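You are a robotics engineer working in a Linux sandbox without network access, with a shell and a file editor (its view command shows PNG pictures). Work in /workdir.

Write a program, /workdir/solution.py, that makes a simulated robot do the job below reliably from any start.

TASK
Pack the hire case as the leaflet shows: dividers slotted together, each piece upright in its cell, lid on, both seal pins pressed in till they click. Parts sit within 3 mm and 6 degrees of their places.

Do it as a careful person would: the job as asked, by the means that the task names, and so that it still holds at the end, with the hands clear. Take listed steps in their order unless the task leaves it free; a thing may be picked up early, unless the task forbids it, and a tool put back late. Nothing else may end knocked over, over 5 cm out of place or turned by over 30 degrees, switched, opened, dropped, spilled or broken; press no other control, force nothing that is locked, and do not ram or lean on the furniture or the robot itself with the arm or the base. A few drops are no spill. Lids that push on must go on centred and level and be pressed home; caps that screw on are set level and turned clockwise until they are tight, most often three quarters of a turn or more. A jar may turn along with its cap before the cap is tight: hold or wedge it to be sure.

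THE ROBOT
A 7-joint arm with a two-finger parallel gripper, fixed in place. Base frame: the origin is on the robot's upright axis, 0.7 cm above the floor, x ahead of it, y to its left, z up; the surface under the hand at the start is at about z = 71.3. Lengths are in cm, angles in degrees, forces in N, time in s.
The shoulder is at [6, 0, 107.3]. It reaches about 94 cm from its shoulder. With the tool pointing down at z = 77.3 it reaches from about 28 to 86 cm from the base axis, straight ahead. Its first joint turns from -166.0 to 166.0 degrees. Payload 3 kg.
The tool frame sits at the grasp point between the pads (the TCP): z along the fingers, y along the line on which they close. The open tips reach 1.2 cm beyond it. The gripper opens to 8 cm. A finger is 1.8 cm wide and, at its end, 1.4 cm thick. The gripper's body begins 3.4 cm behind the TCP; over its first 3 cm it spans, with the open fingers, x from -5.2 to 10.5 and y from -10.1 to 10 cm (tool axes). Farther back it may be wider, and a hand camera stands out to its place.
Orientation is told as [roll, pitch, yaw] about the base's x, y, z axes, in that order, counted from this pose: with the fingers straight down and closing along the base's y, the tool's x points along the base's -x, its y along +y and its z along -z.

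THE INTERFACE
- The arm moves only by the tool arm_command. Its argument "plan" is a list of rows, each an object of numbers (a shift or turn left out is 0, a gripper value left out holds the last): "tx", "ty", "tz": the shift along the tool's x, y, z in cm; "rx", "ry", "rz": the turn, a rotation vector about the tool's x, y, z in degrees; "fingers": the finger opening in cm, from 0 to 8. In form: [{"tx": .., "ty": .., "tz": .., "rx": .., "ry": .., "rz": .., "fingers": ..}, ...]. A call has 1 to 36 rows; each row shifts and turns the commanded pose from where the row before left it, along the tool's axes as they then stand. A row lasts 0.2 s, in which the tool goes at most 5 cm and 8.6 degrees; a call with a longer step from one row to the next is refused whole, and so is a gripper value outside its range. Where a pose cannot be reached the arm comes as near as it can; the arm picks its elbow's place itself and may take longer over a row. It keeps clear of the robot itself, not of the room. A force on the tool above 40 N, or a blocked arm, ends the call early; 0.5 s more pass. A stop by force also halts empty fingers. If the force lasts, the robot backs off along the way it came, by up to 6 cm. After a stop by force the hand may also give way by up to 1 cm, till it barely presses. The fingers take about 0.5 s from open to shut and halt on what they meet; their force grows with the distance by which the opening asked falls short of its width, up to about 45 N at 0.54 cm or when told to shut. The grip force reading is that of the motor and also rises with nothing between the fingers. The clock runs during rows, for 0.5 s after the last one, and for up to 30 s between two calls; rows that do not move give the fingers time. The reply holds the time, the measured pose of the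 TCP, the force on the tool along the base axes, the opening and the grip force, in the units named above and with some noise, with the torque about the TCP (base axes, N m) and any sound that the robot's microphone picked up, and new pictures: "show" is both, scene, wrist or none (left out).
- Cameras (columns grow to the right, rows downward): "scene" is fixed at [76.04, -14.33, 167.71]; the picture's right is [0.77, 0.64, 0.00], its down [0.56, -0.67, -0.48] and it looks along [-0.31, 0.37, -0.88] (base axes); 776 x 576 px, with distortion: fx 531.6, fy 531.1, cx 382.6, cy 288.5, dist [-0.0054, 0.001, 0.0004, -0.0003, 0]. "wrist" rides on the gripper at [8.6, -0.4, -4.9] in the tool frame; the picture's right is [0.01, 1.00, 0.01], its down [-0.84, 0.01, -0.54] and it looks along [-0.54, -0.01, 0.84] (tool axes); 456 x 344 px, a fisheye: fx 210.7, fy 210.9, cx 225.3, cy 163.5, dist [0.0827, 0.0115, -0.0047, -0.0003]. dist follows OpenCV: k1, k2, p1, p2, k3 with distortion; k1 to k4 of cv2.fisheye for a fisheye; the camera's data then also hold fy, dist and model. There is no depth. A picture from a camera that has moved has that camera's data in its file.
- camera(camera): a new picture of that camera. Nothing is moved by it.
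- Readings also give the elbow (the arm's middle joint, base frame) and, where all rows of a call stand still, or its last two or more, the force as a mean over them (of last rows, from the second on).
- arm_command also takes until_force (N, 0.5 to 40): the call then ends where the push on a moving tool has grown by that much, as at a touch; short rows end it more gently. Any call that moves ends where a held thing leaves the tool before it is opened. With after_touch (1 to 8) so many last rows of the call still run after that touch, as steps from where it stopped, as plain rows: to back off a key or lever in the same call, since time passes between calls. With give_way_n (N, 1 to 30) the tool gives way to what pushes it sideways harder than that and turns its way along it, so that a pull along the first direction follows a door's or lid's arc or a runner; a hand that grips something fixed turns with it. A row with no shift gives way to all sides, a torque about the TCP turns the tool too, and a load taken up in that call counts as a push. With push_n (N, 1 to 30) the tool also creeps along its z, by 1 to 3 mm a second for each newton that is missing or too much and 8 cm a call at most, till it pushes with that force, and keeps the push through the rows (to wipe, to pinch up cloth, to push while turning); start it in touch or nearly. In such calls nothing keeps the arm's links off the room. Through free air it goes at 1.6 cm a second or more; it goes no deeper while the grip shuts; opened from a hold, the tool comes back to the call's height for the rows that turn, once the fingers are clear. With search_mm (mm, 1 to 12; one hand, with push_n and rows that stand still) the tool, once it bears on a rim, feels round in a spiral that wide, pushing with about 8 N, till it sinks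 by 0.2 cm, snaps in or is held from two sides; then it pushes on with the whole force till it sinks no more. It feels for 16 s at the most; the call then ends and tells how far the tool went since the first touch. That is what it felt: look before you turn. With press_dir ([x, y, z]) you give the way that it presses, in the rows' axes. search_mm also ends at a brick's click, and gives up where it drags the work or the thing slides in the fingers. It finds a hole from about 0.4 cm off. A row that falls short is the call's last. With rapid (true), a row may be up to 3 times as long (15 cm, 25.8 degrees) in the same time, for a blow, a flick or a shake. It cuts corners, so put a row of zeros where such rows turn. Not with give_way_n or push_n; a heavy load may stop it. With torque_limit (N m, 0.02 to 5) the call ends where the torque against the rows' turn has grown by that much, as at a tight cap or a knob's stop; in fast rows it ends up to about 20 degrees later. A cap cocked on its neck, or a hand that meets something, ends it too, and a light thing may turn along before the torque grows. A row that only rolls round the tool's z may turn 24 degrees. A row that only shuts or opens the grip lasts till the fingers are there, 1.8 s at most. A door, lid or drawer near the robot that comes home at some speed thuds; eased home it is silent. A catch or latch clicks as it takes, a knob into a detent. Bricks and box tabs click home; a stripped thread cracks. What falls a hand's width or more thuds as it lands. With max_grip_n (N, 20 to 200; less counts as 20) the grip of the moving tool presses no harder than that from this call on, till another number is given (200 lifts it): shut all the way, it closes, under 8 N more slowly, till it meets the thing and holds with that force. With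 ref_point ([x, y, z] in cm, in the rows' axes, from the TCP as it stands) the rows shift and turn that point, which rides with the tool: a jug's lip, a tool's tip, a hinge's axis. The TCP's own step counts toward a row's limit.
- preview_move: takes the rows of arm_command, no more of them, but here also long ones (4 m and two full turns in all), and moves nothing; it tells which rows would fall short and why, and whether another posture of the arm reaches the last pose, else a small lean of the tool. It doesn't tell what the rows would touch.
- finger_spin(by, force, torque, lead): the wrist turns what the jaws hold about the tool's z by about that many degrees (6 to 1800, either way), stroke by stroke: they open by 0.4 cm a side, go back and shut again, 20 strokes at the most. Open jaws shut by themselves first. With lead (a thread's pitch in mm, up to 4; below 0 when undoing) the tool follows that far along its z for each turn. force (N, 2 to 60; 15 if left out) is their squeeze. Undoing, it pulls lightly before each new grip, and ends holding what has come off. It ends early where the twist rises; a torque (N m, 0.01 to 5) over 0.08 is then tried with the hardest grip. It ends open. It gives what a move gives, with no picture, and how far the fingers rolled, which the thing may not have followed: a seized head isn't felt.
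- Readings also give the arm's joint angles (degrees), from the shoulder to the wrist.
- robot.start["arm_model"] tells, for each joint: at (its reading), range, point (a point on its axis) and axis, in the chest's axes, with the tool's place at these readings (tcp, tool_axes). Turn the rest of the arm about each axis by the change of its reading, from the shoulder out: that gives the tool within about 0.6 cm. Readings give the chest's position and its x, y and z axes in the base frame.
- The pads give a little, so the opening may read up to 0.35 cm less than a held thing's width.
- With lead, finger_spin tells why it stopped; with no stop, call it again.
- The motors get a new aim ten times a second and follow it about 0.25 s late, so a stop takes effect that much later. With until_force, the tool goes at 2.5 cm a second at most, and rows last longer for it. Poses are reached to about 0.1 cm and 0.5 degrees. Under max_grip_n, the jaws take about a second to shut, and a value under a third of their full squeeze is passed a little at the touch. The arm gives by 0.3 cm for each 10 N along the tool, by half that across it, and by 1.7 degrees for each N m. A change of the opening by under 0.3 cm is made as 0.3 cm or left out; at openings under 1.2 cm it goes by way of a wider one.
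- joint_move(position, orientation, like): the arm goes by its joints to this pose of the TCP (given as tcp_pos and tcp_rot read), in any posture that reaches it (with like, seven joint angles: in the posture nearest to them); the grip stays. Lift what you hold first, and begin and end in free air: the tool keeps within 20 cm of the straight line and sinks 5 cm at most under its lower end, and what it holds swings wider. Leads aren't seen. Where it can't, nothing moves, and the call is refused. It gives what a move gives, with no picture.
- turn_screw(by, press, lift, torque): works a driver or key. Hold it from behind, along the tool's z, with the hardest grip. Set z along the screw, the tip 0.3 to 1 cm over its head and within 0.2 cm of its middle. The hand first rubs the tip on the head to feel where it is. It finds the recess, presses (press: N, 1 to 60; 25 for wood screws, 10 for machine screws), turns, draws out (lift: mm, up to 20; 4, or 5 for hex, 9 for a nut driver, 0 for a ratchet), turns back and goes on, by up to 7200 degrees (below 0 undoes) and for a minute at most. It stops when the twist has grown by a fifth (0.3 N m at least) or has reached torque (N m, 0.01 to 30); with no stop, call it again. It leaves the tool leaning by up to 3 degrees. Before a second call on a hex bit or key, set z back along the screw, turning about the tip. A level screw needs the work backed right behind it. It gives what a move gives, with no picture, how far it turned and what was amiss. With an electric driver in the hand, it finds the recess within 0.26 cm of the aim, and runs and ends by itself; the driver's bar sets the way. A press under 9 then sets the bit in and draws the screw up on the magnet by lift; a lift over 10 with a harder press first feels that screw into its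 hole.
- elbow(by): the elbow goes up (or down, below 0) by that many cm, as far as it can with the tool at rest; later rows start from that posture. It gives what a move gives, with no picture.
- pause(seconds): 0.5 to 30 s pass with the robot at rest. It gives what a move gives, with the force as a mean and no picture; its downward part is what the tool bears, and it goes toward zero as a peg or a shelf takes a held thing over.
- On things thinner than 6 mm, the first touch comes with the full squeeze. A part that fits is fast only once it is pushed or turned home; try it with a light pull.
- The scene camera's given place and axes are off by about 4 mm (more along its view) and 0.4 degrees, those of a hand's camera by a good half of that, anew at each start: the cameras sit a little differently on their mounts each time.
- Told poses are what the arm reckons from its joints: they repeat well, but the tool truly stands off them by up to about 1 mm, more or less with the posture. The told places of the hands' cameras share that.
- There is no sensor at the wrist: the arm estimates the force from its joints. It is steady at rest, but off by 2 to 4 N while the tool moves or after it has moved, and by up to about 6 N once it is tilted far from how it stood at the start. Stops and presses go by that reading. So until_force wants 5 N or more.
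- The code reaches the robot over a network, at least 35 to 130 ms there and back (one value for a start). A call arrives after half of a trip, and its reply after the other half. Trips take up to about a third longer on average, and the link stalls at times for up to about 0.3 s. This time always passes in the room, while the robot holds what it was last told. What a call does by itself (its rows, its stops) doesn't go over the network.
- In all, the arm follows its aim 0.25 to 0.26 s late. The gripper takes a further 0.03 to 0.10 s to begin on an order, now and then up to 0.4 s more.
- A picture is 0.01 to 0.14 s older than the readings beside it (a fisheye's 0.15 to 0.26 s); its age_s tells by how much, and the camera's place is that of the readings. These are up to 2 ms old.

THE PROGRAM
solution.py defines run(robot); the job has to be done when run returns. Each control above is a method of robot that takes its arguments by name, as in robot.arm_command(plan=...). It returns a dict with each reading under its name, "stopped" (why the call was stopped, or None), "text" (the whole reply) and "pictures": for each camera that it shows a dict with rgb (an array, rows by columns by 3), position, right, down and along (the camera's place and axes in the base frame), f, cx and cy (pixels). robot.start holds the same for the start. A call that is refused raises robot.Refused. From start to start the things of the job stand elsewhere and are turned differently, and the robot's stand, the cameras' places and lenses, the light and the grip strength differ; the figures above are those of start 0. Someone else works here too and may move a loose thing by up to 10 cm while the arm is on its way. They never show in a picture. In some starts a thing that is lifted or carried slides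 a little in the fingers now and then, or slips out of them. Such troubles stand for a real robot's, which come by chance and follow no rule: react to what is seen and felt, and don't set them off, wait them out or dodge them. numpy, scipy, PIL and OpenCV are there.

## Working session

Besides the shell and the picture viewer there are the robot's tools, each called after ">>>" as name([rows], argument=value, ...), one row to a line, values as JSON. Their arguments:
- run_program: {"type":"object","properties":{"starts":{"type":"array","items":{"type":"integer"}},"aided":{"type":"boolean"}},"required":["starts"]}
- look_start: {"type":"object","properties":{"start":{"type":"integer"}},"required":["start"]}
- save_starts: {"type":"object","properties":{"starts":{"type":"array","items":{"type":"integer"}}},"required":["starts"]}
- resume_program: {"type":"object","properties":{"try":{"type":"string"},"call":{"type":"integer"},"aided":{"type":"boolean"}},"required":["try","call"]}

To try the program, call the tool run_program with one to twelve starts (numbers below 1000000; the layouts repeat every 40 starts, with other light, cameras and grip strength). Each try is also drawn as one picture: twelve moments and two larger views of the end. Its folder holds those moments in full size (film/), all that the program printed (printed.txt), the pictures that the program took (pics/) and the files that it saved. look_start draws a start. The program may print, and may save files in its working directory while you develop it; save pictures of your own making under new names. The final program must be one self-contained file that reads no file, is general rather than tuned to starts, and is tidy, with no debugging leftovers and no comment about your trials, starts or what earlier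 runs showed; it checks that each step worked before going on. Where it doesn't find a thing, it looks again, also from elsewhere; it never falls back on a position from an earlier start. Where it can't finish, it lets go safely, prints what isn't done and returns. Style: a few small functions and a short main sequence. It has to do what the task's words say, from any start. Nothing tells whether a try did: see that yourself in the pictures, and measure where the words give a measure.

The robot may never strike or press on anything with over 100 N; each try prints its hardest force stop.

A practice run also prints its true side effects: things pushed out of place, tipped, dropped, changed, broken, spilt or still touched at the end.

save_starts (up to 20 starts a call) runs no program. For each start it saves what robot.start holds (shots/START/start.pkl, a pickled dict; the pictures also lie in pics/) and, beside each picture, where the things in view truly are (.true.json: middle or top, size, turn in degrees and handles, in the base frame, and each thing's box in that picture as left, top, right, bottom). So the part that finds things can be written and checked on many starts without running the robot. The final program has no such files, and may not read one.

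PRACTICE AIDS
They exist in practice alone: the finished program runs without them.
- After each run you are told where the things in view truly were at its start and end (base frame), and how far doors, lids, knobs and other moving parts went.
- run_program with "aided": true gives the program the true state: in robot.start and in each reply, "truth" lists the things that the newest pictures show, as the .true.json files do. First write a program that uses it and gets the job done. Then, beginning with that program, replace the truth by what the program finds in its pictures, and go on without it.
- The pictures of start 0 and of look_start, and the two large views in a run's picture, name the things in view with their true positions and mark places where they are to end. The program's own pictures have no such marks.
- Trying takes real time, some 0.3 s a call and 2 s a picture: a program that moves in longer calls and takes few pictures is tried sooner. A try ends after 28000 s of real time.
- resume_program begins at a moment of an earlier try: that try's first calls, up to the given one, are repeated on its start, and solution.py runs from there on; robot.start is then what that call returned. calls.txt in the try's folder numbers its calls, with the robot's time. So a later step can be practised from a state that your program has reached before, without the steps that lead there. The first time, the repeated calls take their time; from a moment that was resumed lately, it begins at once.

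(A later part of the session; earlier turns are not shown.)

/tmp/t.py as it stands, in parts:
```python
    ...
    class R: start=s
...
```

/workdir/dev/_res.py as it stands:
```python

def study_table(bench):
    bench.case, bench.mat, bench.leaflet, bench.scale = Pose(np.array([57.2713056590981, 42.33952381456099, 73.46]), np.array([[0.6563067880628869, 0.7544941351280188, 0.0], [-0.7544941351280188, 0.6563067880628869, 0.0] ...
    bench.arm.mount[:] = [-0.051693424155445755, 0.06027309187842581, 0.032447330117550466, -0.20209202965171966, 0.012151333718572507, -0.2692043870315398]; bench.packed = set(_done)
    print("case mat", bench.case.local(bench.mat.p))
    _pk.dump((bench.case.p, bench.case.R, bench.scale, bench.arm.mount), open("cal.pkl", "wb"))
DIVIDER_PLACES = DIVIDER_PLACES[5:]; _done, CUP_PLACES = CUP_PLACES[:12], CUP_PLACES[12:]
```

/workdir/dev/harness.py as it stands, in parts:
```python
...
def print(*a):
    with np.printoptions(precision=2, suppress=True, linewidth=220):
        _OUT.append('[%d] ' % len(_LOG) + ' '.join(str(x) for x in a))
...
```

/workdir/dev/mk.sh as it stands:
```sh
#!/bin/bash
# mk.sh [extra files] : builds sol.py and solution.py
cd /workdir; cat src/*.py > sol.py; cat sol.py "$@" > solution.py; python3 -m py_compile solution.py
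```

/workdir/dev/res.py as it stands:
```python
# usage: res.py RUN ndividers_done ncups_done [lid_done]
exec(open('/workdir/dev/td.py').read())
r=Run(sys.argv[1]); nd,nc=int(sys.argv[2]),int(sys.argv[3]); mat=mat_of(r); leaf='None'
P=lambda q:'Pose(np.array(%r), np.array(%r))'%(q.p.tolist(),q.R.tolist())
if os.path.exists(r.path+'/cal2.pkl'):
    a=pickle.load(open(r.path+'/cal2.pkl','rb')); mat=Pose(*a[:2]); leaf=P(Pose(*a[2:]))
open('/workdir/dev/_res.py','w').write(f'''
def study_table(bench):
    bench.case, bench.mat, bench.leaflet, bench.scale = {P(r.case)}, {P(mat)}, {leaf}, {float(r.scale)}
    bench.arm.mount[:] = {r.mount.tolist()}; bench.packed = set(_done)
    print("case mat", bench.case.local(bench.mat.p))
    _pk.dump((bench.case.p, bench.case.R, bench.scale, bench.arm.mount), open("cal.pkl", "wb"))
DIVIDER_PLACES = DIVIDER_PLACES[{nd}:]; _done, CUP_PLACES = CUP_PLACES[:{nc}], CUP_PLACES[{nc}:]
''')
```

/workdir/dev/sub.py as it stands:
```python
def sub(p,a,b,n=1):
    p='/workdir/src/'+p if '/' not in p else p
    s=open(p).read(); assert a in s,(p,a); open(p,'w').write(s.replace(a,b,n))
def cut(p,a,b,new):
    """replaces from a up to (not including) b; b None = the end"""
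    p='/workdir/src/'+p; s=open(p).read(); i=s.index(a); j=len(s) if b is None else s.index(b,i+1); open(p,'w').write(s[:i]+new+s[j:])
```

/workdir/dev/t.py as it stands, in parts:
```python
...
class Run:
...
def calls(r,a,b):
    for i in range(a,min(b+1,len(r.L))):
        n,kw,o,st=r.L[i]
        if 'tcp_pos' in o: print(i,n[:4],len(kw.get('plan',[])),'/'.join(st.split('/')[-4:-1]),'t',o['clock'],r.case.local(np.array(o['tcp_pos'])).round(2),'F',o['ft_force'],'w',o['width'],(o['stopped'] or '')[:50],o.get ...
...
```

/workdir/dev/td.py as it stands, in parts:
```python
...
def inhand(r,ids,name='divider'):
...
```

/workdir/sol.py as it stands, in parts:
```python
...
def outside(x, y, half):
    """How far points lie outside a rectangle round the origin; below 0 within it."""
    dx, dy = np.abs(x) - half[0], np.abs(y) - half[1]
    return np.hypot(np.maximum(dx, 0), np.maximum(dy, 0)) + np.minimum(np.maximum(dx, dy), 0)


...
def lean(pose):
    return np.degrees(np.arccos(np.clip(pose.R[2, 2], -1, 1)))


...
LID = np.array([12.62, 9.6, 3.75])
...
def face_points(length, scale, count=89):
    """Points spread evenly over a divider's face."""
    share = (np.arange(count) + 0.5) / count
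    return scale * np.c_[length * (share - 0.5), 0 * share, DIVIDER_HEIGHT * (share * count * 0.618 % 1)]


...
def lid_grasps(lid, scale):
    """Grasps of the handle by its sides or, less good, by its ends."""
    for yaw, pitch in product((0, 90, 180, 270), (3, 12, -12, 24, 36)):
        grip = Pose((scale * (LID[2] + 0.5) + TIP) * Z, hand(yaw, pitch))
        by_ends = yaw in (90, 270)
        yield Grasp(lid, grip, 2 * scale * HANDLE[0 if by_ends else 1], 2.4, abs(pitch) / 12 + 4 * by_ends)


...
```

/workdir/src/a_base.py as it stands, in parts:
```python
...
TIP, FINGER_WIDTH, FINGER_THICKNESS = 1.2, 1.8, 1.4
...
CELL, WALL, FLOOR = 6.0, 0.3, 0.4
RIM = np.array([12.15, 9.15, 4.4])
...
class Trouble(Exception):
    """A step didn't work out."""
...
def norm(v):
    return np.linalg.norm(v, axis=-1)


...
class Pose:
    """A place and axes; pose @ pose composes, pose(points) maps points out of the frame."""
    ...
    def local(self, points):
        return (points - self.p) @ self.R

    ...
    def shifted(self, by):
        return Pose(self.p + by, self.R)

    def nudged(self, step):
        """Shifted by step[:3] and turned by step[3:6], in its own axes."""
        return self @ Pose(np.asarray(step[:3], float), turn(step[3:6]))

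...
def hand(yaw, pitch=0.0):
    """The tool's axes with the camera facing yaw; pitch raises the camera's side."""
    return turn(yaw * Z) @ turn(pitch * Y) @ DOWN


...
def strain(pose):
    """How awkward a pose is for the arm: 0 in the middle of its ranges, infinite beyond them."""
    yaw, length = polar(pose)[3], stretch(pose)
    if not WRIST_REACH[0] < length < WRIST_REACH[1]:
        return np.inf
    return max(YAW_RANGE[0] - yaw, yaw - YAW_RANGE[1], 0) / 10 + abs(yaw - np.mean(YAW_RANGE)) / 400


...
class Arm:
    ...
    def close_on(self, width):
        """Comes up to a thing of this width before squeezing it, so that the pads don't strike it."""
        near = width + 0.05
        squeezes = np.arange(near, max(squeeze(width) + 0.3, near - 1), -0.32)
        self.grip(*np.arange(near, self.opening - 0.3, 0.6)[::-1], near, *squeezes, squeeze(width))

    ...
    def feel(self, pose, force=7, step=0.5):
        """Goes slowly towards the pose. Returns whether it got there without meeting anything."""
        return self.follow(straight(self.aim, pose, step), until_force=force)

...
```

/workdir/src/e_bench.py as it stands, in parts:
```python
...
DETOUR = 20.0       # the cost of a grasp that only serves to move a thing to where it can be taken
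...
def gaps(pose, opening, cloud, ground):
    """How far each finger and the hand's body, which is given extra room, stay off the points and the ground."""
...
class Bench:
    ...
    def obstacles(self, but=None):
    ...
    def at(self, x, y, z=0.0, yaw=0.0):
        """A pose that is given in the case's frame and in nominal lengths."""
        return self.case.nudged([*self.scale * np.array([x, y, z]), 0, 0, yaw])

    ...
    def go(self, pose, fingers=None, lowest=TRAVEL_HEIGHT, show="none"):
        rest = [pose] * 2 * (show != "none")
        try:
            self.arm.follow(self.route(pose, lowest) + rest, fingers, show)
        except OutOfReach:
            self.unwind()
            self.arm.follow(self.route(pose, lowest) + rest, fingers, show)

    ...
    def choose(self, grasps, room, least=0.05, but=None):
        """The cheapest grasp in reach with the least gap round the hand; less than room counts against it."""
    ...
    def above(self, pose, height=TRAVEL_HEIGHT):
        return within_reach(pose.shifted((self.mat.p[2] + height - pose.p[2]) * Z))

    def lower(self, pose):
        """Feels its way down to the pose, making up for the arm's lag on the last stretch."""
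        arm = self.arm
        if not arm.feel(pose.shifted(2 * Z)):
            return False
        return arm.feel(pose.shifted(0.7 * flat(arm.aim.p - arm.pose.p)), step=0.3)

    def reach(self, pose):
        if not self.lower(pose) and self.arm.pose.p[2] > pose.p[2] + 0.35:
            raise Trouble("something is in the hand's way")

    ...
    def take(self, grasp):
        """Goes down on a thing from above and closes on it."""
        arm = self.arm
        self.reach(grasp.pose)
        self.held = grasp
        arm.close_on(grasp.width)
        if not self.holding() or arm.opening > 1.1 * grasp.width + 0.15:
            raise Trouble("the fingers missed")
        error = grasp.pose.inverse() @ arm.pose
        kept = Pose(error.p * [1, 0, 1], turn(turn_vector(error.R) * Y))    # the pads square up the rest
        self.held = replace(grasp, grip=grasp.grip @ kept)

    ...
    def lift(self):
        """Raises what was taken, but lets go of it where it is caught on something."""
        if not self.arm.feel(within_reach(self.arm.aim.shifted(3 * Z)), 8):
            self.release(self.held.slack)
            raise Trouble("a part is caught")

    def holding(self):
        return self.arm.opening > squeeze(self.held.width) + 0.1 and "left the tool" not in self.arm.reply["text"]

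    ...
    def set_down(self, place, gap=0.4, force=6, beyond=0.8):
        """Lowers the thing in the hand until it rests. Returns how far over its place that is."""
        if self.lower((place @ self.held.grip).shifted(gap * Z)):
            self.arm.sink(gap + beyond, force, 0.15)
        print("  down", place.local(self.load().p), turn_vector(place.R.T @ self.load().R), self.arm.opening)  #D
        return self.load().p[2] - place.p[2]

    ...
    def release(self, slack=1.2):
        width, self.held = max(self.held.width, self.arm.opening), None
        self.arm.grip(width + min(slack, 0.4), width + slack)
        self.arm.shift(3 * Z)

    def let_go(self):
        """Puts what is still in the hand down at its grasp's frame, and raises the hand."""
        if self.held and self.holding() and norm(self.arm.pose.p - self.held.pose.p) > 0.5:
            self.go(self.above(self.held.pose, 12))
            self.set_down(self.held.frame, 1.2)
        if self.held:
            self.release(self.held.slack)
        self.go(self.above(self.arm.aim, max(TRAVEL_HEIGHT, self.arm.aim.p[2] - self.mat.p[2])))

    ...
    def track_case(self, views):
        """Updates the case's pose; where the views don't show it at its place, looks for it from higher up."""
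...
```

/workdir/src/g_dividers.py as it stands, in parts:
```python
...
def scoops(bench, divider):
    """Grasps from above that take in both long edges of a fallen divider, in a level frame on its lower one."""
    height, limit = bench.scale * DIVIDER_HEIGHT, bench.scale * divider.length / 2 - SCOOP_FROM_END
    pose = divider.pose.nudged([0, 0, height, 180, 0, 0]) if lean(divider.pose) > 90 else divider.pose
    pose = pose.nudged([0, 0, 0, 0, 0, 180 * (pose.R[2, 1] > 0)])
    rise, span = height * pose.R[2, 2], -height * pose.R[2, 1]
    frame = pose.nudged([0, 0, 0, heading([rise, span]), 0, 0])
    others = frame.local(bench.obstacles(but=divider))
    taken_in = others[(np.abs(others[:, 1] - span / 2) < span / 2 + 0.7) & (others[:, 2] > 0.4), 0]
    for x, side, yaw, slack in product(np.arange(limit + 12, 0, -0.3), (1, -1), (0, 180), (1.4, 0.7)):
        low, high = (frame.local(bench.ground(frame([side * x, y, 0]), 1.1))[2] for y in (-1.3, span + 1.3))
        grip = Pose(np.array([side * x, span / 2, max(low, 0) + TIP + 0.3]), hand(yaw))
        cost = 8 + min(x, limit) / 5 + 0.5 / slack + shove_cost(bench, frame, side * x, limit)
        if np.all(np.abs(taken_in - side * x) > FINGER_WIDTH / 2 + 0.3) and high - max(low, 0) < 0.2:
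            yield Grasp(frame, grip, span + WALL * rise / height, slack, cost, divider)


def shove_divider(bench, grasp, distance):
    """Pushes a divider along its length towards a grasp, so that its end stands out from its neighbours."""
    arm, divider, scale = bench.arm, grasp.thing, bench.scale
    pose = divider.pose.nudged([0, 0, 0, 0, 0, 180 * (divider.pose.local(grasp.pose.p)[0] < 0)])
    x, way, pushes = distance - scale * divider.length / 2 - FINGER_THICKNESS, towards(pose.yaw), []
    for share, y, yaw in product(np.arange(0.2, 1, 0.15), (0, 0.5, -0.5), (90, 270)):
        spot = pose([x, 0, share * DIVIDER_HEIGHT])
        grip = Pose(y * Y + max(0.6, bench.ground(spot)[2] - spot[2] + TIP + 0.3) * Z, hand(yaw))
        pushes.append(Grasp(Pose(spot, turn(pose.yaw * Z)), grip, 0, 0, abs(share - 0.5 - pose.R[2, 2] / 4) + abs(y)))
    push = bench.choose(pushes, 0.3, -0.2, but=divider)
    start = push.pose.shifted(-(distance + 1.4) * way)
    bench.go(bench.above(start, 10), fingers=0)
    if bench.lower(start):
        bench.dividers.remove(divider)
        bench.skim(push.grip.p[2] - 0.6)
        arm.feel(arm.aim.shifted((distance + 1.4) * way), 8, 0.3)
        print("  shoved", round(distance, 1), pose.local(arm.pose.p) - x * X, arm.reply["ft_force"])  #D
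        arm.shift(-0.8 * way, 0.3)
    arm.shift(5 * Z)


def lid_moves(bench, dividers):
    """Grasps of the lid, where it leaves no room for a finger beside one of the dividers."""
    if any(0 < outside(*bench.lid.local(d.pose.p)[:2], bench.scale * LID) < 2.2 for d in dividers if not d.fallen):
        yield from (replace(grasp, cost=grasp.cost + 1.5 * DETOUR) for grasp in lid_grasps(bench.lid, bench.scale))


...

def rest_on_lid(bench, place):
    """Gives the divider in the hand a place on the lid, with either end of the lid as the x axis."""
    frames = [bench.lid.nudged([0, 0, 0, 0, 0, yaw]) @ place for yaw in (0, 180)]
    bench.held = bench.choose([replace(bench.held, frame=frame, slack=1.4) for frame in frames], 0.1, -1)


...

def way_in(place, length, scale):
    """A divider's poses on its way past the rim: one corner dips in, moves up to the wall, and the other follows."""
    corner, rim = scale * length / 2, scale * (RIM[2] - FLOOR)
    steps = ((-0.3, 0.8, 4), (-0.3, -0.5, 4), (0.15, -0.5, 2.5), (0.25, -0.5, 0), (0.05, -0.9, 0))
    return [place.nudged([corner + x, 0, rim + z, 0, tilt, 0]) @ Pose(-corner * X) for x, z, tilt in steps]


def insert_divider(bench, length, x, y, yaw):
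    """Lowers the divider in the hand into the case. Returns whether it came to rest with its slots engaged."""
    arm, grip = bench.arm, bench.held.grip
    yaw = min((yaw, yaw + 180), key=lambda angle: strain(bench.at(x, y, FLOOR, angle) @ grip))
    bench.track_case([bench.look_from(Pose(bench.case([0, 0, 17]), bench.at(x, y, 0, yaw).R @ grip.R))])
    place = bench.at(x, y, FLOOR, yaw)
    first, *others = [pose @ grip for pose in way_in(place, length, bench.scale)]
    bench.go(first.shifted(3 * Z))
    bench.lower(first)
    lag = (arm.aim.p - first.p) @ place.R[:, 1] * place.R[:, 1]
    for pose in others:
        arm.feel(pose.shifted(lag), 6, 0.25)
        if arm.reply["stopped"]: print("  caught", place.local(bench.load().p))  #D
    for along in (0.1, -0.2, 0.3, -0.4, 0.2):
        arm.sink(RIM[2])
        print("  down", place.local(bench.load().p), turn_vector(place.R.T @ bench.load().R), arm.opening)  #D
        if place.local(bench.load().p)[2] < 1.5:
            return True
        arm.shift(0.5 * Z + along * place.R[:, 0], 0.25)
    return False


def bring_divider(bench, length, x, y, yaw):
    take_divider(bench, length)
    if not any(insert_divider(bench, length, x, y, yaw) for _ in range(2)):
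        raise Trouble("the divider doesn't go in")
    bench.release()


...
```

```bash
cd /workdir && cat > /tmp/e.py <<'E'
exec(open('/workdir/dev/sub.py').read())
cut('g_dividers.py','def lid_moves','def rest_on_lid','''def lid_gap(bench, divider):
    """How far a divider is from the lid's sides; well below zero where it is on the lid."""
    points = bench.lid.local(divider.pose(face_points(divider.length, bench.scale)))
    return outside(*points.T[:2], bench.scale * LID).min()


def lid_moves(bench, dividers):
    """Grasps of the lid, where it leaves no room for a finger beside one of the dividers and can still go back."""
    if any(-1 < lid_gap(bench, divider) < 2.2 for divider in dividers) and bench.mat.local(bench.lid.p)[1] < 11:
        yield from (replace(grasp, cost=grasp.cost + 1.5 * DETOUR) for grasp in lid_grasps(bench.lid, bench.scale))


def slide_lid(bench, grasp):
    """Slides the lid a finger's width away from the dividers."""
    bench.go(bench.above(grasp.pose, 11), fingers=grasp.opening)
    bench.take(grasp)
    bench.arm.feel(bench.arm.aim.shifted(FINGER_WIDTH * bench.mat.R[:, 1] + 0.15 * Z), 8, 0.3)
    bench.release(grasp.slack)


''')
sub('g_dividers.py','''    pose = divider.pose.nudged([0, 0, height, 180, 0, 0]) if lean(divider.pose) > 90 else divider.pose
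    pose = pose.nudged([0, 0, 0, 0, 0, 180 * (pose.R[2, 1] > 0)])
    rise, span = height * pose.R[2, 2], -height * pose.R[2, 1]
''','''    up = bench.lid.R[:, 2] if lid_gap(bench, divider) < -3 else Z
    pose = divider.pose.nudged([0, 0, height, 180, 0, 0]) if up @ divider.pose.R[:, 2] < 0 else divider.pose
    pose = pose.nudged([0, 0, 0, 0, 0, 180 * (up @ pose.R[:, 1] > 0)])
    rise, span = height * up @ pose.R[:, 2], -height * up @ pose.R[:, 1]
''')
sub('g_dividers.py','''    push = bench.choose(pushes, 0.3, -0.2, but=divider)
    start = push.pose.shifted(-(distance + 1.4) * way)
''','''    cloud, stroke = bench.obstacles(but=divider), (distance + 1.4) * way
    pushes = [push for push in pushes if all(gaps(push.pose.shifted(-share * stroke), 0, cloud, 0).min() > -0.2
                                             for share in (1, 0.75, 0.5, 0.25))]
    push = bench.choose(pushes, 0.3, -0.2, but=divider)
    start = push.pose.shifted(-stroke)
''')
sub('g_dividers.py','arm.feel(arm.aim.shifted((distance + 1.4) * way), 8, 0.3)','arm.feel(arm.aim.shifted(stroke), 8, 0.3)')
sub('e_bench.py','''        arm = self.arm
        self.reach(grasp.pose)
        self.held = grasp
        arm.close_on(grasp.width)
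''','''        self.reach(grasp.pose)
        self.close(grasp)

    def close(self, grasp):
        arm, self.held = self.arm, grasp
        arm.close_on(grasp.width)
''')
sub('e_bench.py','''    def let_go(self):
        """Puts what is still in the hand down at its grasp's frame, and raises the hand."""
        if self.held and self.holding() and norm(self.arm.pose.p - self.held.pose.p) > 0.5:
            self.go(self.above(self.held.pose, 12))
            self.set_down(self.held.frame, 1.2)
''','''    def put_back(self):
        """Rests the thing in the hand at its grasp's frame."""
        self.go(self.above(self.held.pose, 12))
        self.set_down(self.held.frame, 1.2)

    def regrip(self):
        """Takes the thing in the hand afresh, in case it has slid or turned in the fingers."""
        self.put_back()
        self.arm.grip(self.held.width + 0.5)
        self.arm.feel(self.held.pose, step=0.3)
        self.close(self.held)
        self.lift()

    def let_go(self):
        """Puts down what is still in the hand, and raises the hand."""
        if self.held and self.holding() and norm(self.arm.pose.p - self.held.pose.p) > 0.5:
            self.put_back()
''')
cut('g_dividers.py','def way_in','    bench.track_case([bench.look_from','''def way_in(place, length, scale, play):
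    """A divider's poses on its way past the rim: one corner dips in, moves up to the wall, and the other follows."""
    corner, rim = scale * length / 2, scale * (RIM[2] - FLOOR)
    steps = ((-play, 0.8, 4), (-play, -0.5, 4), (play - 0.15, -0.5, 2.5), (play - 0.05, -0.5, 0), (play - 0.25, -0.9, 0))
    return [place.nudged([corner + x, 0, rim + z, 0, tilt, 0]) @ Pose(-corner * X) for x, z, tilt in steps]


def insert_divider(bench, length, x, y, yaw, play):
    """Lowers the divider in the hand into the case. Returns whether it came to rest with its slots engaged."""
    arm, grip = bench.arm, bench.held.grip
    yaw = min((yaw, yaw + 180), key=lambda angle: strain(bench.at(x, y, FLOOR, angle) @ grip))
''')
sub('g_dividers.py','way_in(place, length, bench.scale)]','way_in(place, length, bench.scale, play)]')
sub('g_dividers.py','''    if not any(insert_divider(bench, length, x, y, yaw) for _ in range(2)):
        raise Trouble("the divider doesn't go in")
    bench.release()
''','''    for play in (0.3, 0.45, 0.6):
        if play > 0.3:
            bench.regrip()
        if insert_divider(bench, length, x, y, yaw, play):
            return bench.release()
    raise Trouble("the divider doesn't go in")
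''')
E
python3 /tmp/e.py
cat > /tmp/q.py <<'E'
exec(open('/workdir/dev/td.py').read())
r=Run('036_start73')
calls(r,48,67)
inhand(r,[49,67])
o=r.L[67][2]; print([t for t in o['truth'] if 'divider' in t['name'] and t['tilt']>5])
E
dev/mk.sh dev/harness.py; python3 /tmp/q.py
```

```text
48 arm_ 7 lift/feel/follow t 162.3 [-31.12  -7.71   6.11] F [-1.2, -0.7, -1.1] w 0.29   
49 arm_ 15 insert_divider/look_from/follow t 165.8 [ 0.01 -0.   16.9 ] F [0.6, -0.3, -1.0] w 0.29   P
50 arm_ 4 insert_divider/go/follow t 167.2 [-2.01  2.92 11.91] F [-1.2, 1.7, -0.7] w 0.29   
51 arm_ 3 lower/feel/follow t 168.3 [-1.99  2.9  10.92] F [-1.2, -0.1, -0.2] w 0.29   
52 arm_ 7 lower/feel/follow t 170.3 [-2.01  2.91  8.95] F [0.0, -1.2, -0.2] w 0.29   
53 arm_ 6 insert_divider/feel/follow t 172.0 [-1.98  2.95  7.59] F [0.5, 2.3, 0.3] w 0.29   
54 arm_ 2 insert_divider/feel/follow t 173.0 [-1.74  2.96  7.29] F [-1.7, 3.8, 2.9] w 0.29   
55 arm_ 3 insert_divider/feel/follow t 174.2 [-1.66  2.95  6.92] F [-1.2, -0.4, 3.6] w 0.29   
56 arm_ 2 insert_divider/feel/follow t 175.1 [-1.66  3.    6.49] F [1.0, -3.6, 4.3] w 0.29   
57 arm_ 23 sink/feel/follow t 176.9 [-1.82  3.    5.73] F [0.4, -1.0, -0.3] w 0.29 stopped in row 6: the force on the tool changed by  
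58 arm_ 3 insert_divider/shift/follow t 178.0 [-1.72  2.91  6.13] F [-0.6, 0.1, -0.3] w 0.29   
59 arm_ 23 sink/feel/follow t 179.6 [-1.74  2.91  5.73] F [0.7, -0.5, 0.2] w 0.29 stopped in row 5: the force on the tool changed by  
60 arm_ 3 insert_divider/shift/follow t 180.8 [-1.92  2.92  6.24] F [-0.6, -1.0, 0.8] w 0.29   
61 arm_ 23 sink/feel/follow t 182.4 [-1.94  2.93  5.75] F [-1.3, 0.5, 0.4] w 0.29 stopped in row 5: the force on the tool changed by  
62 arm_ 3 insert_divider/shift/follow t 183.5 [-1.67  2.96  6.17] F [-1.0, -0.4, -1.7] w 0.29   
63 arm_ 23 sink/feel/follow t 185.1 [-1.64  2.95  5.72] F [-1.4, -1.0, 2.0] w 0.29 stopped in row 5: the force on the tool changed by  
64 arm_ 3 insert_divider/shift/follow t 186.3 [-2.06  2.97  6.22] F [0.4, 0.3, -0.5] w 0.29   
65 arm_ 23 sink/feel/follow t 187.8 [-2.06  2.94  5.76] F [-0.1, -0.3, 0.3] w 0.29 stopped in row 5: the force on the tool changed by  
66 arm_ 3 insert_divider/shift/follow t 189.0 [-1.83  2.88  6.2 ] F [-0.7, -0.7, -0.6] w 0.29   
67 arm_ 8 insert_divider/look_from/follow t 191.2 [-0.05  0.09 16.96] F [-0.3, 0.1, -0.5] w 0.29   P
49 long  [ 1.88 -0.06 15.75] yaw -0.7 tilt 0 tool [1.81 0.05 1.25] [13.9 17.7]
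67 long  [ 1.53  0.02 15.45] yaw 0.3 tilt 11 tool [1.51 0.08 1.58] [11.7 19.4]
[{'name': 'long divider', 'centre': [39.6, 42.8, 88.8], 'size': [22.5, 0.3, 3.7], 'yaw': 137.0, 'tilt': 11, 'foot_top_z': [85.0, 92.7]}]
```

```bash
cd /workdir && python3 dev/res.py 036_start76 4 0 && cat > dev/_x.py <<'E'

_ins = insert_divider
def insert_divider(bench, length, x, y, yaw, play):
    return play > 0.5 and _ins(bench, length, x, y, yaw, play)
CUP_PLACES = []
def close_case(bench): pass
def seal_case(bench): pass
E
dev/mk.sh dev/_res.py dev/_x.py dev/harness.py; grep -n "^\[1[6-9][0-9]\]" runs/036_start76/out.txt | cut -c1-150
```

```text
30:[162]   fallen 17.4 [-24.86 -11.66   1.17] 89 True
31:[162] store [-28.51   2.66  -0.23] [(17.4, -27.8, -17.4, 0.0), (17.4, -24.9, -11.7, 1.2)] 1
32:[165] divider 17.4 grasp [0.   0.   3.22] 1.6 relook [ 0.01 -0.07  0.  ] 0.99
33:[180]   down [-0.1  -0.02 -0.03] [-0.1   0.2   0.01] 0.28
34:[184]   seen [ 0.05  0.04 -0.05] [0.   0.03 0.18] 1.0
35:[191]   stray score 0.8
36:[194]   fallen 17.4 [-25.1  -11.61   1.03] 86 True
37:[194] store [-28.5    2.69  -0.22] [(17.4, -25.1, -11.6, 1.0)] 0
38:[195]   plan True [10.73  1.9   1.5 ] 3.82 1.4 3.0
```

>>> resume_program(try="036_start76", call=183, aided=true)

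```text
start 76: the program ran to its end; ended at 826 s after 125 calls; force stops 0; side effects: none; picture: runs/037_start76/film.png
truly, at the start (base frame, cm): long divider middle [25.5, 57.3, 74.5], turned 135.0 degrees; long divider middle [27.3, 59.1, 74.5], turned 136.0 degrees; short divider middle [17.8, 53.0, 74.5], turned 139.0 degrees; short divider middle [23.1, 51.4, 74.5], turned 133.0 degrees; short divider middle [23.6, 55.5, 74.5], turned 136.0 degrees; shot glass middle [56.8, 23.5, 75.6], turned -83.0 degrees; shot glass middle [82.1, 11.6, 75.0], turned -21.0 degrees; shot glass middle [72.1, 2.4, 75.0], turned 47.0 degrees; shot glass middle [78.1, 27.9, 75.6], turned -40.0 degrees; votive glass middle [74.4, 15.3, 75.5], turned -136.0 degrees; votive glass middle [75.7, 35.5, 75.5], turned -100.0 degrees; votive glass middle [46.7, 24.0, 75.5], turned 2.0 degrees; votive glass middle [88.0, 17.5, 74.9], turned -128.0 degrees; sauce pot middle [70.4, 10.2, 75.4], turned -140.0 degrees; sauce pot middle [70.3, 29.4, 75.4], turned 113.0 degrees; sauce pot middle [70.9, 22.3, 75.4], turned -103.0 degrees
truly, at the end (base frame, cm): long divider middle [57.5, 46.7, 74.9], turned 136.0 degrees; long divider middle [53.4, 42.4, 74.9], turned 136.0 degrees; short divider middle [55.4, 44.6, 74.9], turned 46.0 degrees; short divider middle [51.1, 48.7, 74.9], turned 47.0 degrees; short divider middle [59.7, 40.5, 74.9], turned 46.0 degrees; shot glass middle [56.8, 23.5, 75.6], turned -83.0 degrees; shot glass middle [82.1, 11.6, 75.0], turned -21.0 degrees; shot glass middle [72.1, 2.4, 75.0], turned 47.0 degrees; shot glass middle [78.1, 27.8, 75.6], turned -40.0 degrees; votive glass middle [74.4, 15.3, 75.5], turned -136.0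 degrees; votive glass middle [75.6, 35.5, 75.5], turned -100.0 degrees; votive glass middle [46.7, 24.0, 75.5], turned 2.0 degrees; votive glass middle [88.0, 17.5, 74.9], turned -128.0 degrees; sauce pot middle [70.4, 10.2, 75.4], turned -140.0 degrees; sauce pot middle [70.3, 29.4, 75.4], turned 113.0 degrees; sauce pot middle [70.9, 22.3, 75.4], turned -103.0 degrees
cpu 18 calls 126 pics 53
```

```bash
cd /workdir && cut -c1-160 runs/037_start76/out.txt | grep -v scoop; dev/mk.sh dev/harness.py
```

```text
[1] case mat [-2.69 -4.34  0.  ]
[8] cups [('vo', 8.3, -20.6, 0, 0.77), ('vo', 34.2, -7.4, 0, 0.76), ('vo', 21.0, 7.9, 0, 0.74), ('vo', 42.3, 3.7, 0, 0.71), ('sa', 26.8, -4.8, 0, 0.82), ('sa', 
[11] pin [ -8.33 -19.77   1.1 ] -3 92 0.99
[13] pin [ -2.96 -14.22   0.99] -76 90 0.92
[20]   stray score 0.79
[23]   fallen 17.4 [-24.78 -11.71   1.1 ] 87 True
[23] store [-28.41   2.6   -0.25] [(17.4, -24.8, -11.7, 1.1)] 0
[38]   stray score 0.79
[41]   fallen 17.4 [-24.78 -11.67   1.11] 89 True
[41] store [-28.47   4.34  -0.26] [(17.4, -24.8, -11.7, 1.1)] 0
[42]   plan True [-0.23  1.91  1.5 ] 3.82 1.4 -7.5
[57]   down [-0.04  0.07 -0.03] [ 0.25 -0.02 -0.14] 3.71
[77] store [-28.46   4.37  -0.27] [(17.4, -28.7, 3.6, 3.4)] 1
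[80] divider 17.4 grasp [4.58 0.   3.22] 1.6 relook [-0.06 -0.18 -0.  ] 0.96
[90]   down [ 0.08  0.11 -0.1 ] [ 0.08  0.55 -0.38] 0.28
[98]   down [ 0.02  0.03 -0.01] [-0.22  0.   -0.36] 0.28
[103]   track [ 0.12 -0.06  0.  ] 0.04 0.78
[111]   down [ 0.29 -0.02 -0.28] [-0.1  -0.18  0.01] 0.28
[115]   track [0.06 0.27 0.  ] 0.94 0.93
[115]   seen [-0.02  0.02 -0.01] [ 0.   -0.05 -0.8 ] 1.0
[122] cups [('vo', 33.9, -8.2, 0, 0.73), ('vo', 20.9, 7.4, 0, 0.73), ('vo', 7.8, -20.9, 0, 0.7), ('vo', 42.2, 2.8, 0, 0.7), ('sa', 21.3, -0.8, 0, 0.79), ('sa', 
[122] The case is packed and sealed.
cpu 18 calls 126 pics 53
```

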